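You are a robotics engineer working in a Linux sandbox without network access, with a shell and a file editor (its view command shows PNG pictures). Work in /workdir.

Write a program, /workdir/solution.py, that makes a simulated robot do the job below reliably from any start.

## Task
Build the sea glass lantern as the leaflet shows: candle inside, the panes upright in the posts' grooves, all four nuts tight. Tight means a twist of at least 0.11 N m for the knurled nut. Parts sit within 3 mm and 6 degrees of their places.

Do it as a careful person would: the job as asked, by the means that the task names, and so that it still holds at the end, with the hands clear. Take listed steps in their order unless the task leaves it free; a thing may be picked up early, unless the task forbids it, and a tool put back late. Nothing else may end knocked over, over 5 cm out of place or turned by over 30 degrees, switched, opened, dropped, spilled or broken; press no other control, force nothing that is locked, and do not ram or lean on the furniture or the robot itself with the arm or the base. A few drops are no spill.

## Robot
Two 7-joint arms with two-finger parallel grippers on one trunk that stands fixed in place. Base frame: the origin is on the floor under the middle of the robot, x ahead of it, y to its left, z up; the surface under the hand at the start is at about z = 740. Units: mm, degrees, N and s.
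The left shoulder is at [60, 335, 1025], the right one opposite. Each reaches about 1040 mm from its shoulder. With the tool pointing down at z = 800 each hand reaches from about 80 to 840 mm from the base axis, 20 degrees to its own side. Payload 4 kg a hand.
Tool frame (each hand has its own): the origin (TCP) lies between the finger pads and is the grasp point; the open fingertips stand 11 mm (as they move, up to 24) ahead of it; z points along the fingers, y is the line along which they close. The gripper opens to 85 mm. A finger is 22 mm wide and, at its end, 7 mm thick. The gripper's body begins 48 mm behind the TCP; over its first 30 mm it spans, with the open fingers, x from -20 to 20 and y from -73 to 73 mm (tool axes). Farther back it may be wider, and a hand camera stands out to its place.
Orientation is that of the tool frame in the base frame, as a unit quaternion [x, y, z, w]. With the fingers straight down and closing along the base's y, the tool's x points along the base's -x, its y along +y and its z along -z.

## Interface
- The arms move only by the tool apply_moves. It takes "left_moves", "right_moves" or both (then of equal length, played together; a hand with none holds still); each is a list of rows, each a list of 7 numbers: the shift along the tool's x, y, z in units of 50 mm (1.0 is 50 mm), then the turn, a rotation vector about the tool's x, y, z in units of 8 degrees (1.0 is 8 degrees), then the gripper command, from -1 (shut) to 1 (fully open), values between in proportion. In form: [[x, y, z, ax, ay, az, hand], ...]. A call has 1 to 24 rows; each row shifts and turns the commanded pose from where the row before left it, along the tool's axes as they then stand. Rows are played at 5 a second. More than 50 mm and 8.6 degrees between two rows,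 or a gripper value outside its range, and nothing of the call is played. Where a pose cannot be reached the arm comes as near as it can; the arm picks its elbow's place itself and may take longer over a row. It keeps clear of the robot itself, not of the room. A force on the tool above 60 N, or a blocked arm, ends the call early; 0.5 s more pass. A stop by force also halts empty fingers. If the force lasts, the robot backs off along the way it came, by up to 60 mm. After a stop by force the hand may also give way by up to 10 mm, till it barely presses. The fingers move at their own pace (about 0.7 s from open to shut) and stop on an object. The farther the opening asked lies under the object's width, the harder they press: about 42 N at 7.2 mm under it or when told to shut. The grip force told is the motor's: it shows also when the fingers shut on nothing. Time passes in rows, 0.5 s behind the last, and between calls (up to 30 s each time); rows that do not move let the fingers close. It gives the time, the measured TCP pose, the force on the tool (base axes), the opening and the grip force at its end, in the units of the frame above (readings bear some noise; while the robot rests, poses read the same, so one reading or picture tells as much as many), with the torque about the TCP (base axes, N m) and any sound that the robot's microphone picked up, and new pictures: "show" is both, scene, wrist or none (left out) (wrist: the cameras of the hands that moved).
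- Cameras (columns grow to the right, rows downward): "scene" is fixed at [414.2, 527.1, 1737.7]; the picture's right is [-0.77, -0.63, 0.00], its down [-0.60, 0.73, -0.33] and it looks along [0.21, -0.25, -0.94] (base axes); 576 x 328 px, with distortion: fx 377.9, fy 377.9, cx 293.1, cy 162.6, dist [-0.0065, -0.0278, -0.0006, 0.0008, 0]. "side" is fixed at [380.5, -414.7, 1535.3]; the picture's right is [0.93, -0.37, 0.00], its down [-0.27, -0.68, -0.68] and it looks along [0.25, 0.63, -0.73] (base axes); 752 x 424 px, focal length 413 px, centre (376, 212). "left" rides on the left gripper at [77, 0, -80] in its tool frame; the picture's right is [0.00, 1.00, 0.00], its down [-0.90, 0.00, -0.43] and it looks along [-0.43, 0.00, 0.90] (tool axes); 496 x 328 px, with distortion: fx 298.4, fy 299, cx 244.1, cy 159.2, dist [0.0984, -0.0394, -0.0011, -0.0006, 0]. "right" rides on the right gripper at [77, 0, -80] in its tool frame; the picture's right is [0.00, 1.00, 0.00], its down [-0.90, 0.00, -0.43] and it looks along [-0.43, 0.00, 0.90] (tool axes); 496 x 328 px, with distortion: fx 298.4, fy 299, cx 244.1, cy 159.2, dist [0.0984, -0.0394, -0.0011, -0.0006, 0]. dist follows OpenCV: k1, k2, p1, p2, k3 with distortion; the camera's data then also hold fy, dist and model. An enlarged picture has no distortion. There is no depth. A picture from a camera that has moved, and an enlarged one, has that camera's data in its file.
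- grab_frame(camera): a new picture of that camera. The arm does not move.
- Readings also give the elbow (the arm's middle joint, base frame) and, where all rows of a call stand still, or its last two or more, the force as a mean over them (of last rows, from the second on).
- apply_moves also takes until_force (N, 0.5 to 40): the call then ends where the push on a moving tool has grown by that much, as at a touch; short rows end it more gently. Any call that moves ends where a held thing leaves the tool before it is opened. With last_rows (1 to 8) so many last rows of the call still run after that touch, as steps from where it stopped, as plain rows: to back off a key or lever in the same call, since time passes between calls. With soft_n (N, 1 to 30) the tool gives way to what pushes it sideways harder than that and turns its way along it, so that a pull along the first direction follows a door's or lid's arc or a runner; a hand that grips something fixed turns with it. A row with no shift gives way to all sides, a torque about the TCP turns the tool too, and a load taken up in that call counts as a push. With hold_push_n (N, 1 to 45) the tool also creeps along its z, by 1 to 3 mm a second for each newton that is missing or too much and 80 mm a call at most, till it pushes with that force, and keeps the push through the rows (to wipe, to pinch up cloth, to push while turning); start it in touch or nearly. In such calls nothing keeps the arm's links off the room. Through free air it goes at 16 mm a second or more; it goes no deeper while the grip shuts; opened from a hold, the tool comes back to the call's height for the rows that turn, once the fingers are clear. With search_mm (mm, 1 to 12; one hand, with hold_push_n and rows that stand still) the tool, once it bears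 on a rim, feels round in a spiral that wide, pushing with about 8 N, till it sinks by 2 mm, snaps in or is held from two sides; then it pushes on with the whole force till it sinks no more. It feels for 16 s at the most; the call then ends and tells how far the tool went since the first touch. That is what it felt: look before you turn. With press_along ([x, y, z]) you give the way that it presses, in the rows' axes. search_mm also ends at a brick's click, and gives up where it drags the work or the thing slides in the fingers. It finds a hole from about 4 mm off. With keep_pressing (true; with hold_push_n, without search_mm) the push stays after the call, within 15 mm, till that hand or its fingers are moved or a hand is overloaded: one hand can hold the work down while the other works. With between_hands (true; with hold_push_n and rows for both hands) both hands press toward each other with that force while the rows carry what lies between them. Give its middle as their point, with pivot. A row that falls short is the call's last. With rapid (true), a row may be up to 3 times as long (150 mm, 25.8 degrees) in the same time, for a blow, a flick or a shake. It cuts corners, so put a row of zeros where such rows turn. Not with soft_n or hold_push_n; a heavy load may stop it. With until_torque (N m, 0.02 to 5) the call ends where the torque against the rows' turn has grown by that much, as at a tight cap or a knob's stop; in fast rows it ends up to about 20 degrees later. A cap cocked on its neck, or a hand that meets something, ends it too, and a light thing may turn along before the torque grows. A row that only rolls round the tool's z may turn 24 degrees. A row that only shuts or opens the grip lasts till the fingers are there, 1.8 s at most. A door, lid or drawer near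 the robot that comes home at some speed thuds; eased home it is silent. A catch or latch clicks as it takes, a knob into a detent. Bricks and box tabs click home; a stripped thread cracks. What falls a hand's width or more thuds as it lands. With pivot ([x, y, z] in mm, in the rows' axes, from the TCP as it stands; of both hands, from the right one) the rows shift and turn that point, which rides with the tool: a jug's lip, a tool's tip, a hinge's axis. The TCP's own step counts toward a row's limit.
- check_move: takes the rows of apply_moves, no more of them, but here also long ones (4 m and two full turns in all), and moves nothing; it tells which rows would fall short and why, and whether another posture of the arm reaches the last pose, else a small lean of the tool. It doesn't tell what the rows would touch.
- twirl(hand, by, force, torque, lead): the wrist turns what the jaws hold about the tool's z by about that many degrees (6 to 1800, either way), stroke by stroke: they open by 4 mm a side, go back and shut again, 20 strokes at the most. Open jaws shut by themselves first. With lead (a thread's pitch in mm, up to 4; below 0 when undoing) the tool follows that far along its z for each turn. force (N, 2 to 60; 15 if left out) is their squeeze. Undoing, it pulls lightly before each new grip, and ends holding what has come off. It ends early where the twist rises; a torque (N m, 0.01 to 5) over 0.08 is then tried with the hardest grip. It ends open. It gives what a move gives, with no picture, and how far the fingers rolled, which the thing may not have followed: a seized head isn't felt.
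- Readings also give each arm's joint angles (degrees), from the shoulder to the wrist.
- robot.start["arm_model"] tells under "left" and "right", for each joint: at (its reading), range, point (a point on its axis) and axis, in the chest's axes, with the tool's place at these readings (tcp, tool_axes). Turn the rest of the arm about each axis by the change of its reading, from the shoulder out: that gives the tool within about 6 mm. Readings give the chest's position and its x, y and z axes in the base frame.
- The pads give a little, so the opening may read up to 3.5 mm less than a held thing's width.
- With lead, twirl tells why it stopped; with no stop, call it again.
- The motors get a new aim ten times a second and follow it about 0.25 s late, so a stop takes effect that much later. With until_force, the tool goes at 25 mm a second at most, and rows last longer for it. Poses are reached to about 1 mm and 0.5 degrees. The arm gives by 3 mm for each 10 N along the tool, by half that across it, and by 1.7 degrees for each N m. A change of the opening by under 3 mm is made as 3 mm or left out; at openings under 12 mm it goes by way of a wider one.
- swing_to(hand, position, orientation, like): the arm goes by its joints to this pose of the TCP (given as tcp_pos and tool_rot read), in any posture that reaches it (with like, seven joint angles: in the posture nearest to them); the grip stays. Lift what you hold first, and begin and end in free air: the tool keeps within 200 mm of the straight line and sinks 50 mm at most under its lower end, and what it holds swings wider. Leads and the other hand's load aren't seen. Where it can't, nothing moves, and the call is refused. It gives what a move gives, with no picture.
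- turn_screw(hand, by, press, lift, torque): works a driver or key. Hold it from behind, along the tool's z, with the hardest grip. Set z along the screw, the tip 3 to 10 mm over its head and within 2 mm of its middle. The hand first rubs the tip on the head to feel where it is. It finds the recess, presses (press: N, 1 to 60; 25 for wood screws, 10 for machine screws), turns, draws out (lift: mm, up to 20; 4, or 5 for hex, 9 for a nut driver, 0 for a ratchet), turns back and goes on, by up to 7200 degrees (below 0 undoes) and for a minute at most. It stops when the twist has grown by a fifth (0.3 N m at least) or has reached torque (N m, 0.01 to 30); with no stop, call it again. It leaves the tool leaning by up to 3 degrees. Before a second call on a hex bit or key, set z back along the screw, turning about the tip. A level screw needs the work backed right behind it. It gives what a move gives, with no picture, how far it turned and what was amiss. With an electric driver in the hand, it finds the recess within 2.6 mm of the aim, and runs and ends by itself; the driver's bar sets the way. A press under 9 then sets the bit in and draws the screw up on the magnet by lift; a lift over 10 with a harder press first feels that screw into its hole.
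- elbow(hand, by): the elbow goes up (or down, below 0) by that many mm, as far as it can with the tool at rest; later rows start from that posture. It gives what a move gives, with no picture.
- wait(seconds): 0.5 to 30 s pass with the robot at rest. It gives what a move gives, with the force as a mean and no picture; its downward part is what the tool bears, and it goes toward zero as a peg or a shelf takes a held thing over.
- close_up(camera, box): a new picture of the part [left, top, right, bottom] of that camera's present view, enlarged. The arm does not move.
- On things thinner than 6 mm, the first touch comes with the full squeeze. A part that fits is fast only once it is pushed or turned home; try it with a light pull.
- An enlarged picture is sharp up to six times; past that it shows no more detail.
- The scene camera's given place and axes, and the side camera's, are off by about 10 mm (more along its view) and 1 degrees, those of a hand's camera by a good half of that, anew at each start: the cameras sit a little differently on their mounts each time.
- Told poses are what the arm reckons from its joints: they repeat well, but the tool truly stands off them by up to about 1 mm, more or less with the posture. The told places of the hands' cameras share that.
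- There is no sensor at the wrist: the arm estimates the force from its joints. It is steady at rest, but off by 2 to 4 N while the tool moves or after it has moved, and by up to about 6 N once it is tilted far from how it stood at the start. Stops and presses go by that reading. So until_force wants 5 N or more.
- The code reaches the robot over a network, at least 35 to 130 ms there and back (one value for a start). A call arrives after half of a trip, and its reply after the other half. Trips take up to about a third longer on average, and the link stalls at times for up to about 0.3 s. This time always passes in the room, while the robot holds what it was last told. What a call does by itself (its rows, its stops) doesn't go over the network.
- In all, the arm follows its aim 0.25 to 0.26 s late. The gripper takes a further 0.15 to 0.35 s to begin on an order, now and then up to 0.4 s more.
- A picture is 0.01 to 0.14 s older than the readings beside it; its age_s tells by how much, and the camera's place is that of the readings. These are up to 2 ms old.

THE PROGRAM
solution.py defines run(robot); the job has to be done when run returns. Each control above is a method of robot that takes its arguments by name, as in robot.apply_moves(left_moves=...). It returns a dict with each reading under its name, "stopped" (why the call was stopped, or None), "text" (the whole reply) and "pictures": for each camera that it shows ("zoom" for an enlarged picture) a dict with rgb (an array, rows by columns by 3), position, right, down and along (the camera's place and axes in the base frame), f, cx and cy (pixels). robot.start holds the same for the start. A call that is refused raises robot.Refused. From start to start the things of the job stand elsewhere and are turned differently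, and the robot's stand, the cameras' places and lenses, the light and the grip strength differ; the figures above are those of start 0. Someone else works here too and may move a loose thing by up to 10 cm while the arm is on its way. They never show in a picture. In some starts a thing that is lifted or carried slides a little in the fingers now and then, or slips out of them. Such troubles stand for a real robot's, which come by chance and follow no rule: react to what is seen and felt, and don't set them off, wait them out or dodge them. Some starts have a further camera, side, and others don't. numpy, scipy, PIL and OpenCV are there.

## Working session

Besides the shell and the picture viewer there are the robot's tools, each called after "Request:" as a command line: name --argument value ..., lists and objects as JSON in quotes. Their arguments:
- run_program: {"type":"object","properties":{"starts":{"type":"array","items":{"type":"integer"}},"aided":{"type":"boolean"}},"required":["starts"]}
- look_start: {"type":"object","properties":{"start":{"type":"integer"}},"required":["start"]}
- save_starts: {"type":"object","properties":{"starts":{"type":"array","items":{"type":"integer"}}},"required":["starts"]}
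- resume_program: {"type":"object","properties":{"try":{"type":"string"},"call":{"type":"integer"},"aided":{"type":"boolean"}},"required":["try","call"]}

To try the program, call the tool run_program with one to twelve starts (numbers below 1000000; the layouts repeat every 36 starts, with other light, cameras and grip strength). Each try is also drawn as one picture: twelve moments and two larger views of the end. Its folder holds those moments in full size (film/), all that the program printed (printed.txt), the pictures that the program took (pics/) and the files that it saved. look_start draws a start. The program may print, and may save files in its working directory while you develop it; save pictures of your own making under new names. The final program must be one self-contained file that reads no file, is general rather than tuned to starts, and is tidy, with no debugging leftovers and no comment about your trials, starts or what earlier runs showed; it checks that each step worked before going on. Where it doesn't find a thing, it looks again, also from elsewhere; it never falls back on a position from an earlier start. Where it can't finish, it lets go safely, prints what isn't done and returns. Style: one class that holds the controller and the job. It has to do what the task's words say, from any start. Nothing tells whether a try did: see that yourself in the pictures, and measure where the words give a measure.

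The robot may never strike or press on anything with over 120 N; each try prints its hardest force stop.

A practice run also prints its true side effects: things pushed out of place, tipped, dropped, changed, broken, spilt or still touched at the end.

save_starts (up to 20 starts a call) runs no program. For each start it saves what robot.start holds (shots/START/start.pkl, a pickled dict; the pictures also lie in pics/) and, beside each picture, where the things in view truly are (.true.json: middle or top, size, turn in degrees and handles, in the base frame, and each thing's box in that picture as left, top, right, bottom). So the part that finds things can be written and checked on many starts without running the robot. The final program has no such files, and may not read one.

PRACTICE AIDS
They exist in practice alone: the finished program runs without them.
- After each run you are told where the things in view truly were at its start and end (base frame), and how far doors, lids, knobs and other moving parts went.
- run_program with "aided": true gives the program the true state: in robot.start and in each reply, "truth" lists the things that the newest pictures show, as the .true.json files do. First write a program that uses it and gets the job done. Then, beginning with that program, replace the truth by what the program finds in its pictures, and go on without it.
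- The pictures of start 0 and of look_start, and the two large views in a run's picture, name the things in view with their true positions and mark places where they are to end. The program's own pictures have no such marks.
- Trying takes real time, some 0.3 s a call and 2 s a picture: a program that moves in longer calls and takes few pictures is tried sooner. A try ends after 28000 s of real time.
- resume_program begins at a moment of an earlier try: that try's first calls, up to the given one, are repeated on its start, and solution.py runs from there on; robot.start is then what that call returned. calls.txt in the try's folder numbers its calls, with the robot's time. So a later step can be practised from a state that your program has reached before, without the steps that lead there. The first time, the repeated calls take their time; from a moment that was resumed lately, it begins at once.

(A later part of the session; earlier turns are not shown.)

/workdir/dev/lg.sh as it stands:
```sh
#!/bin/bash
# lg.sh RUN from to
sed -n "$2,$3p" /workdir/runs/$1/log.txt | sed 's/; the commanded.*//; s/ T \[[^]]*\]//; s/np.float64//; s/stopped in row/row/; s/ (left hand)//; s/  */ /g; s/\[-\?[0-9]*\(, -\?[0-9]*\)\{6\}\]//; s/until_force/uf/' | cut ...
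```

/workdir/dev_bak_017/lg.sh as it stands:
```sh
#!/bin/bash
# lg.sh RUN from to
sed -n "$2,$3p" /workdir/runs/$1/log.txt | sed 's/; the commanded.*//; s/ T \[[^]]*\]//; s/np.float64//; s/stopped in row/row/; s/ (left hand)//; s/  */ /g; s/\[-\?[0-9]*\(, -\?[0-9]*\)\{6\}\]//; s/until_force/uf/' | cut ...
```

```bash
cd /workdir && cat > dev/att.py <<'E'
import sys,re,glob
for f in sorted(sum([glob.glob(f'/workdir/runs/{a}/log.txt') for a in sys.argv[1:]],[])):
    out=[]; on=False
    for l in open(f):
        m=re.search(r'> (\w+) (\w*)',l)
        if m:
            on=m[1]=='insert'
            if on: out.append([m[2][:2],0,0])
        if on and "'until_force': 6" in l: out[-1][1]+=1
        if on and "search_mm" in l: out[-1][2]+=1
    print(f.split('/')[-2],' '.join('%s%d%s'%(a,b,'s'*c) for a,b,c in out))
E
python3 dev/att.py '017_*' '025_*'; n=$(grep -n 'take candle' runs/025_start102/log.txt | head -1 | cut -d: -f1); dev/lg.sh 025_start102 $n $((n+90)) 130 | grep -E 'gauge|slid|uf|off' | head -22
```

```text
017_start107 ca1 po2 po1 po1 po1 pa1 pa1 pa1 pa2 ro0 ro1
017_start41 ca1 po1 po1 po1 po1 pa1 pa1 pa1 pa1 ro1 nu1 nu1 nu2 nu1
017_start42 
017_start48 ca1 po1 po1 po1 po1 pa1 pa1 pa1 pa1 ro2 nu1 nu1 nu5 nu1
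017_start60 ca1 po0
017_start81 ca1 po1 po1 po1 po1 pa1 pa1 pa0 pa0
017_start94 ca1 po1 po1 po1 po1 pa1 pa1 pa1 pa1 ro1 nu3
017_start98 ca1 po1 po1 po1 po1 pa1 pa1 pa1 pa1 ro1 nu1 nu1 nu1 nu1
025_start100 ca1 po1 po1 po1 po1 pa1 pa1 pa1 pa1 ro1 nu1
025_start101 ca1 po1 po1 po1 po1 pa1 pa1 pa1 pa1 ro1 ro1 nu1 nu1 nu1 nu1
025_start102 ca11 po1 po1 po1 po1 pa1 pa1 pa1 pa1 ro1 ro1 ro1
025_start103 ca1 po1 po1 po1 po1 pa1 pa1 pa1 pa1 ro1 nu6 nu6 nu5 nu5
025_start104 ca1 po1 po1 po1 po1 pa1 pa1 pa1 pa1 ro1 ro1 ro1
025_start107 ca1 po1 po1 po1
025_start42 ca1 po1 po1 po1 po1 pa1 pa1 pa1 pa1 ro1 ro1 ro1
025_start60 ca1 po1 po1 po1 po1 pa1 pa1 pa1 pa1 ro1 nu1 nu1 nu1
025_start81 ca1 po1 po1 po1
025_start94 ca1 po1 po1 po1 po1 pa1 pa1 pa1 pa1 ro1 nu2 nu2 nu2 nu0 nu0 nu1
 64.4 .34 apply 8 {'uf': 8} [749.1 225.2 796.2] F [0.5, 1.9, 1.3] w 52.4 0.2  
 68.2 = gauge candle v [19] 0.80 [748.09 226.04 783.2 ] y0.0 t0.4 TRUE [748.0, 226.0] 783.0 -94.0 0
 68.2 = slid candle [-0.57 0.08 4.91] [-0.06 -0.41 -0. ] foot [-0.8 0.11 4.9 ]
 71.5 = gauge candle v [21] 0.77 [614.03 330.75 913.49] y12.3 t3.9 TRUE [614.0, 330.0] 915.0 -81.0 1
 71.5 = slid candle [ 0.17 0.02 -0.09] [ 0. -0.19 -0. ] foot [ 0.05 0.02 -0.1 ]
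 76.8 .46 apply 7 {'uf': 6} [606. 297.3 829.3] F [0.9, 1.2, 3.0] w 37.2 34.4  row 6: TOUCH
 80.0 = gauge candle v [26] 0.74 [614.36 330.61 911.83] y12.2 t1.7 TRUE [615.0, 330.0] 911.0 -81.0 0
 80.0 = slid candle [ 0.91 -0. 3.59] [-0.03 -1.47 0. ] foot [-0.03 0.01 3.55]
 85.3 .56 apply 7 {'uf': 6} [604.8 298.2 834.4] F [-0.3, -0.4, 1.5] w 37.2 33.4  row 5: TOUCH
 89.0 .59 apply 7 {'uf': 6} [604.7 298. 834.7] F [-0.8, 0.0, 1.5] w 37.2 34.0  row 5: TOUCH
 92.6 .62 apply 7 {'uf': 6} [604.7 297.3 834.5] F [-1.2, 0.2, 1.6] w 37.2 33.7  row 5: TOUCH
 96.4 .65 apply 7 {'uf': 6} [604.3 298.3 834.4] F [-0.8, -0.4, 0.7] w 37.2 33.0  row 6: TOUCH
 100.0 .68 apply 8 {'uf': 6} [603. 298.2 834.7] F [0.0, -0.4, 1.9] w 37.2 33.0  row 5: TOUCH
 103.8 .71 apply 7 {'uf': 6} [604.2 296.5 834.3] F [-1.1, 0.7, 1.2] w 37.2 33.5  row 6: TOUCH
 107.4 .74 apply 7 {'uf': 6} [604.9 297. 834.5] F [0.3, 1.6, 3.1] w 37.2 34.0  row 5: TOUCH
 110.5 = gauge candle v [31] 0.74 [614.1 332.08 909.48] y12.9 t0.7 TRUE [614.0, 332.0] 909.0 -80.0 1
 110.5 = slid candle [-1.09 -0.05 5.53] [-0.02 0.31 0. ] foot [-0.87 -0.04 5.54]
 116.0 .84 apply 7 {'uf': 6} [607.5 298.4 839.3] F [-2.3, 0.3, 2.3] w 37.2 33.6  row 6: TOUCH
 120.1 .87 apply 8 {'uf': 6} [604.8 299.7 839.6] F [-2.3, 0.1, 1.4] w 37.2 34.0  row 6: TOUCH
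 124.6 .90 apply 7 {'uf': 6} [603.5 297.4 834.5] F [-0.6, 0.4, 2.5] w 37.2 33.4  row 7: TOUCH
 127.2 = off candle True [-0.42 0.4 ] [-0.24 -0.41 -0. ] TRUE [(776.0, 12.0, 0)]
 134.7 .99 apply 8 {'uf': 8} [747.3 409.3 847.1] F [0.8, 1.3, 2.2] w 34.4 0.0  
```

```bash
cd /workdir; ls; ls dev; wc dev/p*.py; cat dev/p1_core.py
```

```text
dev
dev_bak_017
pics
runs
shots
solution.py
start0
tmp
__pycache__
att.py
ba.py
build.py
det.py
dry.py
ed.py
ex.py
fing.py
fing2.py
fv.py
geo.py
geo2.py
hooks.py
js.sh
kin.py
lg.sh
mkres.py
mont.py
p1_core.py
p2_parts.py
p3_job.py
sl.py
vt.py
x_notight.py
x_p.py
x_probe.py
x_resume.py
x_strict.py
x_torque.py
x_touch.py
  312  1793 14074 dev/p1_core.py
  209  1527 10759 dev/p2_parts.py
  757  4717 40558 dev/p3_job.py
 1278  8037 65391 total
"""Builds the sea glass lantern with the left hand, guided by that hand's camera.

Lengths are in mm and angles in degrees. A pose is a 4 x 4 matrix; a part's origin is the middle of its foot.
"""
from contextlib import suppress
from functools import cache
from itertools import product
from types import SimpleNamespace as Record

import cv2
import numpy as np
from numpy.linalg import inv, norm
from scipy.spatial.transform import Rotation


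# ---------------------------------------------------------------- poses

def shift(x=0.0, y=0.0, z=0.0):
    pose = np.eye(4)
    pose[:3, 3] = x, y, z
    return pose


def turn(x=0.0, y=0.0, z=0.0):
    """The pose that turns by a rotation vector."""
    pose = np.eye(4)
    pose[:3, :3] = cv2.Rodrigues(np.radians([x, y, z], dtype=float))[0]
    return pose


def turn_of(pose):
    return Rotation.from_matrix(pose[:3, :3]).as_rotvec(degrees=True)


def placed(pose, point):
    """The same orientation at another point."""
    pose = pose.copy()
    pose[:3, 3] = point
    return pose


def apply(pose, points):
    return np.asarray(points, float) @ pose[:3, :3].T + pose[:3, 3]


def heading(vector):
    return float(np.degrees(np.arctan2(vector[1], vector[0])))


def tilt_of(pose):
    return float(np.degrees(np.arccos(np.clip(pose[2, 2], -1, 1))))


def wrap(angle, period=360.0):
    return (angle + period / 2) % period - period / 2


def apart(a, b):
    """The level distance between two poses."""
    return float(norm(a[:2, 3] - b[:2, 3]))


def unit(vectors):
    return vectors / (norm(vectors, axis=-1, keepdims=True) + 1e-12)


def downward(yaw, pitch=0.0):
    """The tool pointing down, its camera on the side `yaw`, the fingers leaning that way by `pitch`."""
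    return turn(z=yaw) @ turn(x=180) @ turn(y=pitch)


# ---------------------------------------------------------------- shapes

def edge(start, end, face_a, face_b, step, sharp=True):
    """Samples of an edge: point, direction, the normals of its two faces, and whether it shows off the outline."""
    start, end = np.asarray(start, float), np.asarray(end, float)
    count = max(1, round(norm(end - start) / step))
    points = start + (np.arange(count)[:, None] + 0.5) / count * (end - start)
    return np.c_[points, np.tile(np.r_[unit(end - start), face_a, face_b, sharp], (count, 1))]


def rim(corners, z, up, step):
    """The edges round the upper (up = 1) or lower (-1) face of a prism; a hole's corners run clockwise."""
    return np.vstack([edge((*a, z), (*b, z), (0, 0, up), unit(np.array([b[1] - a[1], a[0] - b[0], 0])), step)
                      for a, b in zip(corners, np.roll(corners, -1, 0))])


def flanks(corners, low, high, step, sharp=False):
    """The upright edges of a prism."""
    sides = np.roll(corners, -1, 0) - corners
    normals = unit(np.c_[sides[:, 1], -sides[:, 0], np.zeros(len(sides))])
    return np.vstack([edge((*corner, low), (*corner, high), normals[i - 1], normals[i], step, sharp)
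                      for i, corner in enumerate(corners)])


def circle(radius, count=48, middle=(0, 0), phase=0.0):
    angles = np.radians(phase) + np.arange(count) * 2 * np.pi / count
    return radius * np.c_[np.cos(angles), np.sin(angles)] + middle


def oblong(half_x, half_y):
    return np.array([(half_x, half_y), (-half_x, half_y), (-half_x, -half_y), (half_x, -half_y)], float)


def fourfold(corners):
    return np.vstack([np.array(corners, float) @ turn(z=angle)[:2, :2].T for angle in (0, 90, 180, 270)])


def moved_edges(pose, edges):
    directions = (edges[:, 3:12].reshape(-1, 3) @ pose[:3, :3].T).reshape(-1, 9)
    return np.c_[apply(pose, edges[:, :3]), directions, edges[:, 12]]


def block(half_x, half_y, low, high, middle=(0, 0), rounding=0.0):
    return (*middle, (low + high) / 2, half_x, half_y, (high - low) / 2, rounding)


def drum(radius, low, high, middle=(0, 0)):
    return block(radius, radius, low, high, middle, radius)


def distance(solids, points):
    """How far points lie outside the nearest of some blocks and drums; below 0 inside."""
    nearest = np.full(points.shape[:-1], np.inf)
    for solid in np.asarray(solids, float):
        out = np.abs(points - solid[:3]) - solid[3:6]
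        x, y, z = out[..., 0] + solid[6], out[..., 1] + solid[6], out[..., 2]
        flat = np.hypot(np.maximum(x, 0), np.maximum(y, 0)) + np.minimum(np.maximum(x, y), 0) - solid[6]
        nearest = np.minimum(nearest, np.hypot(np.maximum(flat, 0), np.maximum(z, 0))
                             + np.minimum(np.maximum(flat, z), 0))
    return nearest


def screened(solids, points, ways):
    """Whether the rays from points pass through any of some blocks and drums."""
    hit, ways = np.zeros(len(points), bool), ways + 1e-9
    flat = (ways[:, :2] ** 2).sum(1)
    for solid in np.asarray(solids, float):
        inward, half = solid[:3] - points, (solid[3:6] - 0.25) * np.sign(ways)
        enter, leave = ((inward - half) / ways).max(1), ((inward + half) / ways).min(1)
        if solid[6]:
            nearest = (inward[:, :2] * ways[:, :2]).sum(1) / flat
            chord = np.sqrt(np.maximum(nearest ** 2 + ((solid[6] - 0.25) ** 2 - (inward[:, :2] ** 2).sum(1)) / flat, 0))
            enter, leave = np.maximum(enter, nearest - chord), np.minimum(leave, nearest + chord)
        hit |= leave > np.maximum(enter, 0)
    return hit


def corners_of(solid):
    return np.array(solid[:3]) + np.array(list(product((-1, 1), repeat=3))) * solid[3:6]


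# ---------------------------------------------------------------- pictures

def make_view(picture, camera, hiding=()):
    """A picture with its camera's pose. `hiding` holds the corners of convex things that cover parts of it."""
    lab = cv2.cvtColor(np.asarray(picture["rgb"], np.float32) / 255, cv2.COLOR_RGB2Lab)
    view = Record(lab=cv2.GaussianBlur(lab, (0, 0), 0.8), camera=camera, f=picture["f"], grains={},
                  centre=np.array([picture["cx"], picture["cy"]]) - 0.5, clear=np.zeros(lab.shape[:2], np.uint8))
    view.clear[3:-3, 3:-3] = 1
    for corners in hiding:
        pixels, depth = project(view, corners)
        if depth.min() > 5:
            cv2.fillConvexPoly(view.clear, cv2.convexHull(np.round(pixels).astype(np.int32)), 0)
    return view


def project(view, points):
    local = (np.asarray(points, float) - view.camera[:3, 3]) @ view.camera[:3, :3]
    return view.f * local[..., :2] / np.maximum(local[..., 2:], 1) + view.centre, local[..., 2]


def ray(view, pixels):
    flat = (np.asarray(pixels, float) - view.centre) / view.f
    return np.concatenate([flat, np.ones_like(flat[..., :1])], -1) @ view.camera[:3, :3].T


def on_plane(view, pixels, point, normal=(0, 0, 1)):
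    """Where the rays through pixels meet a plane."""
    rays, eye = ray(view, pixels), view.camera[:3, 3]
    return eye + rays * (np.dot(point - eye, normal) / np.dot(rays, normal))[..., None]


def sample(image, pixels, border=cv2.BORDER_REPLICATE):
    grid = np.asarray(pixels, np.float32)
    values = cv2.remap(image, grid.reshape(len(grid), -1, 2), None, cv2.INTER_LINEAR, borderMode=border)
    return values.reshape(grid.shape[:-1] + image.shape[2:])


def in_sight(view, pixels):
    return sample(view.clear, pixels, cv2.BORDER_CONSTANT) > 0


def seen_edges(view, shape, pose):
    """The edge samples that face the camera: their points, pixels, normals in the picture, and pixels per mm."""
    edges = shape.edges
    toward = unit(apply(inv(pose), view.camera[:3, 3]) - edges[:, :3])
    front_a, front_b = (edges[:, 6:9] * toward).sum(1) > 0, (edges[:, 9:12] * toward).sum(1) > 0
    keep = np.where(edges[:, 12] > 0, front_a | front_b, front_a != front_b)
    keep &= norm(np.cross(edges[:, 3:6], toward), axis=1) > 0.05 + 0.55 * (np.arange(len(edges)) * 0.618 % 1)
    edges = edges[keep][~screened(shape.solids, edges[keep, :3], toward[keep])]
    points = apply(pose, edges[:, :3])
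    pixels, depth = project(view, points)
    along = unit(project(view, points + 0.1 * edges[:, 3:6] @ pose[:3, :3].T)[0] - pixels)
    return points, pixels, np.c_[-along[:, 1], along[:, 0]], view.f / np.maximum(depth, 1)


def grain(view, shrink):
    """The direction of the edges in a picture, as a doubled angle, and near 0 where there is none."""
    if shrink not in view.grains:
        lab = cv2.resize(view.lab, None, fx=1 / shrink, fy=1 / shrink, interpolation=cv2.INTER_AREA)
        dx, dy = cv2.Scharr(lab, -1, 1, 0, scale=1 / 32), cv2.Scharr(lab, -1, 0, 1, scale=1 / 32)
        xx, yy, xy = (dx * dx).sum(2), (dy * dy).sum(2), (dx * dy).sum(2)
        weight = cv2.resize(view.clear, lab.shape[1::-1]) / (xx + yy + 2.0 + 4 * np.median(xx + yy))
        view.grains[shrink] = np.dstack([(xx - yy) * weight, 2 * xy * weight]).astype(np.float32)
    return view.grains[shrink]


def doubled(normals):
    return np.c_[normals[:, 0] ** 2 - normals[:, 1] ** 2, 2 * normals[:, 0] * normals[:, 1]]


def peaks(scores, count, spacing):
    """The highest points of a map, as (score, pixel)."""
    scores, found = scores.copy(), []
    for _ in range(count):
        _, best, _, pixel = cv2.minMaxLoc(scores)
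        found.append((best, np.array(pixel, float)))
        cv2.circle(scores, pixel, max(2, int(spacing)), -1e6, -1)
    return found


def match(view, shape, poses, reach=np.inf, count=1, cell=0.8, normal=(0, 0, 1)):
    """Slides a shape over a picture from each of some poses, within a plane; gives (score, pose), best first."""
    found = []
    for pose in poses:
        points, pixels, normals, scale = seen_edges(view, shape, pose)
        if len(points) < 8 or np.ptp(pixels, axis=0).max() > 1500:
            continue
        shrink = max(1, round(cell * scale.mean()))
        field, middle = grain(view, shrink), np.median(points, axis=0)
        home = project(view, middle)[0]
        cells = np.round((pixels - home) / shrink).astype(int)
        half = np.abs(cells).max(0)
        stencil = np.zeros((2 * half[1] + 1, 2 * half[0] + 1, 2), np.float32)
        np.add.at(stencil, (cells[:, 1] + half[1], cells[:, 0] + half[0]), doubled(normals) / len(cells))
        scores = sum(cv2.filter2D(field[..., i], -1, stencil[..., i], borderType=cv2.BORDER_CONSTANT) for i in (0, 1))
        rows, columns = np.indices(scores.shape) * shrink
        scores[np.hypot(columns - home[0], rows - home[1]) > reach * scale.mean() + shrink] = -1
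        for score, pixel in peaks(scores, count, 10 * scale.mean() / shrink):
            there = on_plane(view, (pixel + 0.5) * shrink - 0.5, middle, normal)
            found.append((score, shift(*(there - middle)) @ pose))
    return sorted(found, key=lambda hit: -hit[0])


def edge_offsets(view, shape, pose, reach):
    """Looks across each seen edge for the nearest clear step in colour.

    Gives the points, the way each is measured along, how far off its step lies, and how clear that is (0 to 1).
    """
    points, pixels, normals, scale = seen_edges(view, shape, pose)
    keep = in_sight(view, pixels) if len(points) else np.zeros(0, bool)
    if not keep.any():
        return np.zeros((0, 8))
    points, pixels, normals, scale = points[keep], pixels[keep], normals[keep], scale[keep]
    span = np.maximum(reach * scale, 1.6)[:, None]
    steps = np.arange(-int(span.max()) - 3, int(span.max()) + 4)
    lines = pixels[:, None] + steps[:, None] * normals[:, None]
    along = np.c_[normals[:, 1], -normals[:, 0]][:, None] * np.clip(0.2 * scale, 0.5, 2)[:, None, None]
    profile = sum(sample(view.lab, lines + k * along) for k in (-1, 0, 1)) / 3
    slope = norm(profile[:, 2:] - profile[:, :-2], axis=2) / 2
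    before, here, after, steps = slope[:, :-2], slope[:, 1:-1], slope[:, 2:], steps[2:-2]
    merit = np.sqrt(here) * np.maximum(1 - (steps / (span + 0.5)) ** 2, 0) * ((here >= before) & (here > after))
    best = np.arange(len(points)), merit.argmax(1)
    bend = np.minimum(before[best] - 2 * here[best] + after[best], -1e-6)
    offset = steps[best[1]] + np.clip((before[best] - after[best]) / (2 * bend), -0.5, 0.5)
    clarity = here[best] ** 4 / (here[best] ** 4 + 1.0) * (merit[best] > 0)
    ways = np.c_[normals, -(normals * (pixels - view.centre)).sum(1) / view.f] @ view.camera[:3, :3].T
    return np.c_[points, ways, offset / scale, clarity]


def fit(views, shape, pose, freedom, reaches=(2.0, 1.2, 0.7, 0.5, 0.35), axes=None):
    """Draws a shape's edges onto those in pictures; gives (the share of them that is found, the pose).

    `freedom` is how far the pose may well be off along and about x, y and z of `axes` (else the base frame's).
    """
    axes = shift(*pose[:3, 3]) if axes is None else axes
    stiffness, total = 1 / (np.asarray(freedom, float) + 1e-4) ** 2, np.zeros(6)
    for reach in reaches:
        found = np.vstack([edge_offsets(view, shape, pose, reach) for view in views])
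        points, ways = apply(inv(axes), found[:, :3]), found[:, 3:6] @ axes[:3, :3]
        slopes, change = np.c_[ways, np.radians(np.cross(points, ways))], np.zeros(6)
        for spread in reach * np.array([1.0, 0.6, 0.4, 0.3]):
            weight = found[:, 7] / (1 + ((found[:, 6] - slopes @ change) / spread) ** 2) ** 2 / 0.3 ** 2
            change = np.linalg.solve(slopes.T * weight @ slopes + np.diag(stiffness),
                                     slopes.T @ (weight * found[:, 6]) - stiffness * total)
        total += change
        pose = axes @ shift(*change[:3]) @ turn(*change[3:]) @ inv(axes) @ pose
    return support(views, shape, pose), pose


def support(views, shape, pose, cell=0.3):
    """How well pictures show a shape's edges where a pose puts them, from 0 (by chance) to 1."""
    agreement = [np.zeros(0)]
    for view in views:
        _, pixels, normals, scale = seen_edges(view, shape, pose)
        if len(pixels):
            shrink = max(1, round(cell * scale.mean()))
            found = sample(grain(view, shrink), (pixels + 0.5) / shrink - 0.5)
            agreement.append((found * doubled(normals)).sum(1)[in_sight(view, pixels)])
    agreement = np.concatenate(agreement)
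    return float(agreement.sum() / max(len(agreement), 40))
```

```bash
cd /workdir; cat dev/p2_parts.py
```

```text
from p1_core import *


# ---------------------------------------------------------------- the arm and the hand

SHOULDER = np.array([60.0, 335.0, 1025.0])
UPPER_ARM, FOREARM, WRIST_TO_TCP, REACH = 421.0, 314.0, 310.0, 730.0
EASY_REACH = 608.0
WIDE_OPEN = 85.0
FRAME = np.array([496, 328])
REST = placed(downward(0, 10), (520, 330, 980))


def wrist_of(tool):
    """The way from the shoulder to the wrist."""
    return tool[:3, 3] - WRIST_TO_TCP * tool[:3, 2] - SHOULDER


def strain(tool):
    """How awkward a pose of the tool is for the arm, with its elbow up or somewhat aside; infinite if out of reach."""
    wrist = wrist_of(tool)
    span, lean, least = norm(wrist), 180 - tilt_of(tool), np.inf
    if not 330 < span <= REACH or lean > 68:
        return least
    along = wrist / span
    aside, down = unit(np.array([[-along[1], along[0], 0], along[2] * along - (0, 0, 1)]))
    crook = np.arccos((span ** 2 + FOREARM ** 2 - UPPER_ARM ** 2) / (2 * span * FOREARM))
    for swivel in (0, 0.6, -0.6):
        forearm = (np.cos(crook) * along + np.sin(crook) * (np.cos(swivel) * down + np.sin(swivel) * aside)) @ tool[:3, :3]
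        bend, roll = np.degrees(np.arccos(forearm[2])), abs(heading(forearm))
        if 6 + roll / 10 < bend < 108 and roll < 150:
            least = min(least, 5 * abs(swivel) + (roll / 110) ** 4)
    cramp = max(FOREARM + 90 - norm(wrist - (0, 0, UPPER_ARM)), 0)
    return least + cramp / 15 + max(span - 680, 0) / 25 + (lean / 45) ** 2


def leaning(axis):
    """The tool along an axis, by the least turn from pointing down with its camera ahead."""
    return turn(*unit(np.cross((0, 0, -1), axis)) * np.degrees(np.arccos(np.clip(-axis[2], -1, 1)))) @ downward(0)


def blend(start, end, share):
    """A pose of the tool between two others; it rolls by the way that keeps the wrist within its range."""
    yaws = []
    for tool in (start, end):
        outward = heading(wrist_of(tool))
        yaws.append(outward + wrap(-heading((inv(leaning(tool[:3, 2])) @ tool)[:3, 0]) - outward))
    mean = start + share * (end - start)
    return placed(leaning(unit(mean[:3, 2])) @ turn(z=-yaws[0] - share * (yaws[1] - yaws[0])), mean[:3, 3])


def within_reach(tool):
    """A pose of the tool, drawn toward the shoulder at its own height if the arm is too short for it."""
    wrist = wrist_of(tool)
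    excess = norm(wrist[:2]) - np.sqrt((REACH - 0.1) ** 2 - wrist[2] ** 2)
    return shift(*-max(excess, 0) * unit(wrist[:2])) @ tool


def fingertip(opening):
    """How far the fingertips stand ahead of the TCP."""
    return float(np.sqrt(57.5 ** 2 - (opening / 2 - 5.5) ** 2) - 33)


def finger_blocks(opening):
    """The room that the pads and the links behind them take, in the tool frame."""
    tip, half = fingertip(opening), opening / 2
    layers = [(11, half, half + 7, 38, 0), (9, half, half + 13, 38, 12), (14, half, half + 20, 45, 30),
              (19, half, half + 31, 62, 40), (20, min(half, 25), max(half + 31, 62), tip + 78, 62)]
    return [block(x, (outer - inner) / 2, tip - back, tip - front, (0, side * (inner + outer) / 2))
            for x, inner, outer, back, front in layers for side in (1, -1)]


def skin(solids, spacing):
    """Points all over some blocks."""
    points = []
    for solid in np.asarray(solids, float):
        lines = [np.linspace(-1, 1, int(2 * half / spacing) + 2) for half in solid[3:6]]
        grid = np.stack(np.meshgrid(*lines), -1).reshape(-1, 3)
        points.append(solid[:3] + grid[np.abs(grid).max(1) == 1] * solid[3:6])
    return np.vstack(points)


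@cache
def hand_points(opening, width):
    """Points all over the open fingers, the pads shut to a width, the camera and the wrist, in the tool frame."""
    rings = [(25, -75), (32, -75)] + [(39, z) for z in range(-75, -135, -8)] + [(48, z) for z in range(-135, -360, -15)]
    body = [np.c_[circle(radius, 32), np.full(32, z)] for radius, z in rings]
    fittings = [block(20, 25, -75, -48), block(20, 16, -118, -76, (83, 0)), block(9, 18, -140, -80, (-47, 0))]
    return np.vstack([skin(finger_blocks(opening) + finger_blocks(width)[:2] + fittings, 6)] + body)


# ---------------------------------------------------------------- the kit

TABLE, BOARD_TOP, HOLDER_HEIGHT, CRUISE = 740.0, 752.0, 22.0, 950.0
RODS, ROD_TOP = oblong(52, 52), 140.0
NUT_LOOSE, NUT_HOME, THREAD_PITCH, TWIST = 133.0, 128.0, 0.8, 0.4


def make_shape(edges, solids, **facts):
    return Record(**facts, edges=np.vstack(edges), solids=solids)


def spins(step, end=360):
    return [turn(z=angle) for angle in np.arange(0, end, step)]


def grip(width, point, spin, pitch, roll=0.0, inset=11.0):
    """The tool's pose on a part of some width, with a point of the part `inset` behind the fingertips."""
    return spin @ shift(*point) @ turn(x=roll) @ downward(0, pitch) @ shift(z=inset - fingertip(width))


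def open_fingers():
    """The two pads, fully open, in the tool frame."""
    arc = circle(4.9, 24)
    outline = np.vstack([(11, -26.7), arc[:7] + (6.1, 5.85), arc[6:13] + (-6.03, 5.85), (-10.93, -26.7)])
    edges = []
    for side in (1, -1):
        pad = np.vstack([rim(outline, side * 0.12, -side, 0.5), rim(outline, side * 1.7, side, 0.5),
                         rim(outline, side * 6.75, side, 0.5), flanks(outline, side * 0.12, side * 6.75, 0.5)])
        heel = edge((11, -26.7, side * 1.7), (11, -26.7, side * 6.75), (1, 0, 0), (0, -1, 0), 0.25)
        edges.append(moved_edges(shift(y=-WIDE_OPEN / 2 * side) @ turn(x=90 + 0.05 * side),
                                 np.vstack([pad[pad[:, 1] > -26.6], heel])))
    return make_shape(edges, [])


def board_shape():
    return make_shape([rim(oblong(170, 370), 0, 1, 8), rim(oblong(165, 365), 0, 1, 8)],
                      [block(170, 370, TABLE - BOARD_TOP - 20, 0)])


def rods_shape(low):
    """The base's four rods from a height up."""
    rod = np.vstack([rim(circle(1.55, 24), ROD_TOP, 1, 1), flanks(circle(2.4, 24), low, ROD_TOP - 3, (ROD_TOP - low) / 40)])
    return make_shape([moved_edges(shift(*place), rod) for place in RODS], [drum(2.3, 0, ROD_TOP, place) for place in RODS])


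def base_kind():
    plate, deck, rods = oblong(74.7, 74.7), fourfold([(70.8, -40), (70.8, 40), (40, 40)]), rods_shape(22)
    return make_shape(
        [rim(plate, 19.5, 1, 4), rim(plate, 0.5, -1, 4), rim(deck, 24, 1, 8), rim(circle(23.2), 26, 1, 4),
         rim(circle(20.3)[::-1], 26, 1, 4), rods.edges], [block(74.7, 74.7, 0, 19.5)] + rods.solids,
        name="base", count=1, rests=spins(3, 90), width=46, opening=56, leans=[0], entry=0,
        grips=[(0, grip(46, (0, 0, 24.3), spin, 0, inset=0)) for spin in spins(90)])


def candle_kind():
    outline = circle(19)
    return make_shape(
        [rim(outline, 41.3, 1, 3), rim(outline, 0.5, -1, 3), flanks(outline, 1, 41, 2)],
        [drum(18.9, 0, 41.3), drum(4, 0, 58)],
        name="candle", count=1, rests=[np.eye(4)], width=38, opening=52, leans=[0], entry=3, alike=spins(15),
        grips=[(abs(pitch - 15) / 30, grip(38, (0, 0, 33), spin, pitch)) for spin in spins(15) for pitch in (0, 15, 30, 45)])


def post_kind():
    outline, end = (fourfold([(floor, groove), (side, groove), (side, side), (groove, side), (groove, floor)])
                    for side, groove, floor in ((11.12, 3.08, 7.18), (10.14, 4.45, 6.22)))
    return make_shape(
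        [rim(end, 100, 1, 1), rim(oblong(3.84, 3.84)[::-1], 100, 1, 1), rim(outline, 97, 1, 2), rim(outline, 3, -1, 1),
         flanks(outline, 3, 97, 4, True)],
        [block(6.2, 6.2, 0, 99.5)] + [block(3.3, 3.3, 0, 99, middle) for middle in oblong(7.2, 7.2)],
        name="post", count=4, rests=spins(10, 90), width=22, opening=34, leans=[0], entry=120, alike=spins(90),
        grips=[(abs(pitch - 15) / 30, grip(22, (0, 0, 83), spin, pitch)) for spin in spins(90) for pitch in (5, 15, 25, 35, 45)])


def pane_kind():
    outline = oblong(44.5, 2.5)
    return make_shape(
        [rim(outline, 94, 1, 1), rim(outline, 2, -1, 1), flanks(outline, 2, 93, 2)], [block(44.5, 2.5, 0, 94)],
        name="pane", count=4, rests=spins(4, 180), width=5, opening=22, leans=[0, 2, -2, 3, -3, 4, -4], entry=96, alike=spins(180),
        grips=[(abs(pitch - 10) / 20 + ahead / 40, grip(5, (ahead, 0, 77), spin, pitch))
               for spin in spins(180) for pitch in (0, 10, 20, 27, 32, 40) for ahead in (0, 18)])


def roof_kind():
    plate = oblong(70, 70)
    rope = [edge((-36, y, 49), (36, y, 49), (0, 0, 1), (0, np.sign(y), 0), 3) for y in (-5, 5)]
    holes = [rim(circle(3.25, 20, place)[::-1], 8, 1, 3) for place in RODS]
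    return make_shape(
        [rim(plate, 8, 1, 3), rim(plate, 0, -1, 3), rim(circle(18)[::-1], 8, 1, 3)] + rope + holes,
        [block(70, 70, 0, 8), block(41, 4.5, 30, 48)],
        name="roof", count=1, rests=[shift(z=12) @ spin for spin in spins(3, 180)], width=12, opening=34, leans=[0],
        entry=20, alike=spins(180),
        grips=[(abs(pitch - 15) / 30 + abs(roll) / 6, grip(12, (0, 0, 50), spin, pitch, roll))
               for spin in spins(180) for pitch in (5, 15, 25, 35) for roll in (0, 4, -4, 8, -8, 14, -14)])


def nut_kind():
    """Its grips come from all sides; each keeps the pads' corners off the table, however the nut lies."""
    head, boss, hole = circle(11.3, 36), circle(7, 24), circle(2.8, 24)[::-1]
    slants = [(0, 0, 5.5), (15, 3, 4), (30, 5.5, 3.7), (42, 5.5, 3), (50, 2.9, 1.5), (65, 3, 3), (90, 0, 5.5),
              (120, 0, 4.5), (180, 0, 3), (-165, 5.5, 1.6), (-150, 7, 1.1), (-130, 6.3, -0.2), (-120, 7.6, 0.6),
              (-90, 0, 5.5), (-60, 0, 4.5), (-40, -1.2, 1.2), (-30, 0, 1)]
    return make_shape(
        [rim(head, 12, 1, 1), rim(head, 3, -1, 1), flanks(head, 3, 12, 1), rim(boss, 0, -1, 1), rim(boss, 3, 0, 1),
         rim(hole, 12, 1, 0.4), rim(hole, 0, -1, 0.4)], [drum(11.1, 3, 12), drum(6.9, 0, 12)],
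        name="nut", count=4, rests=[np.eye(4)], width=22, opening=36, leans=[0], entry=7, alike=spins(30),
        grips=[(min(abs(pitch), 60) / 30 + (5.5 - inset) / 2, grip(22, (0, 0, 7.5), spin, pitch, inset=inset) @ shift(x=aside))
               for spin, (pitch, aside, inset) in product(spins(30), slants)])


FINGERS, BOARD, ROD_TIPS = open_fingers(), board_shape(), rods_shape(ROD_TOP - 11)
BASE, CANDLE, POST, PANE, ROOF, NUT = base_kind(), candle_kind(), post_kind(), pane_kind(), roof_kind(), nut_kind()

FEELING = [[(0, 0)], [(0, 0), *circle(1.0, 6)], circle(2.2, 6, phase=30)]
SIDES = [spin @ shift(0, -52, 24) for spin in spins(90)]
LEAFLET = ([(CANDLE, [shift(z=24)], None)] + [(POST, [shift(*rod, 20) for rod in RODS], None)] * 4
           + [(PANE, SIDES[1::2], "green"), (PANE, SIDES[0::2], "blue")] * 2 + [(ROOF, [shift(z=120)], None)]
           + [(NUT, [shift(*rod, NUT_LOOSE) for rod in RODS], None)] * 4)
```

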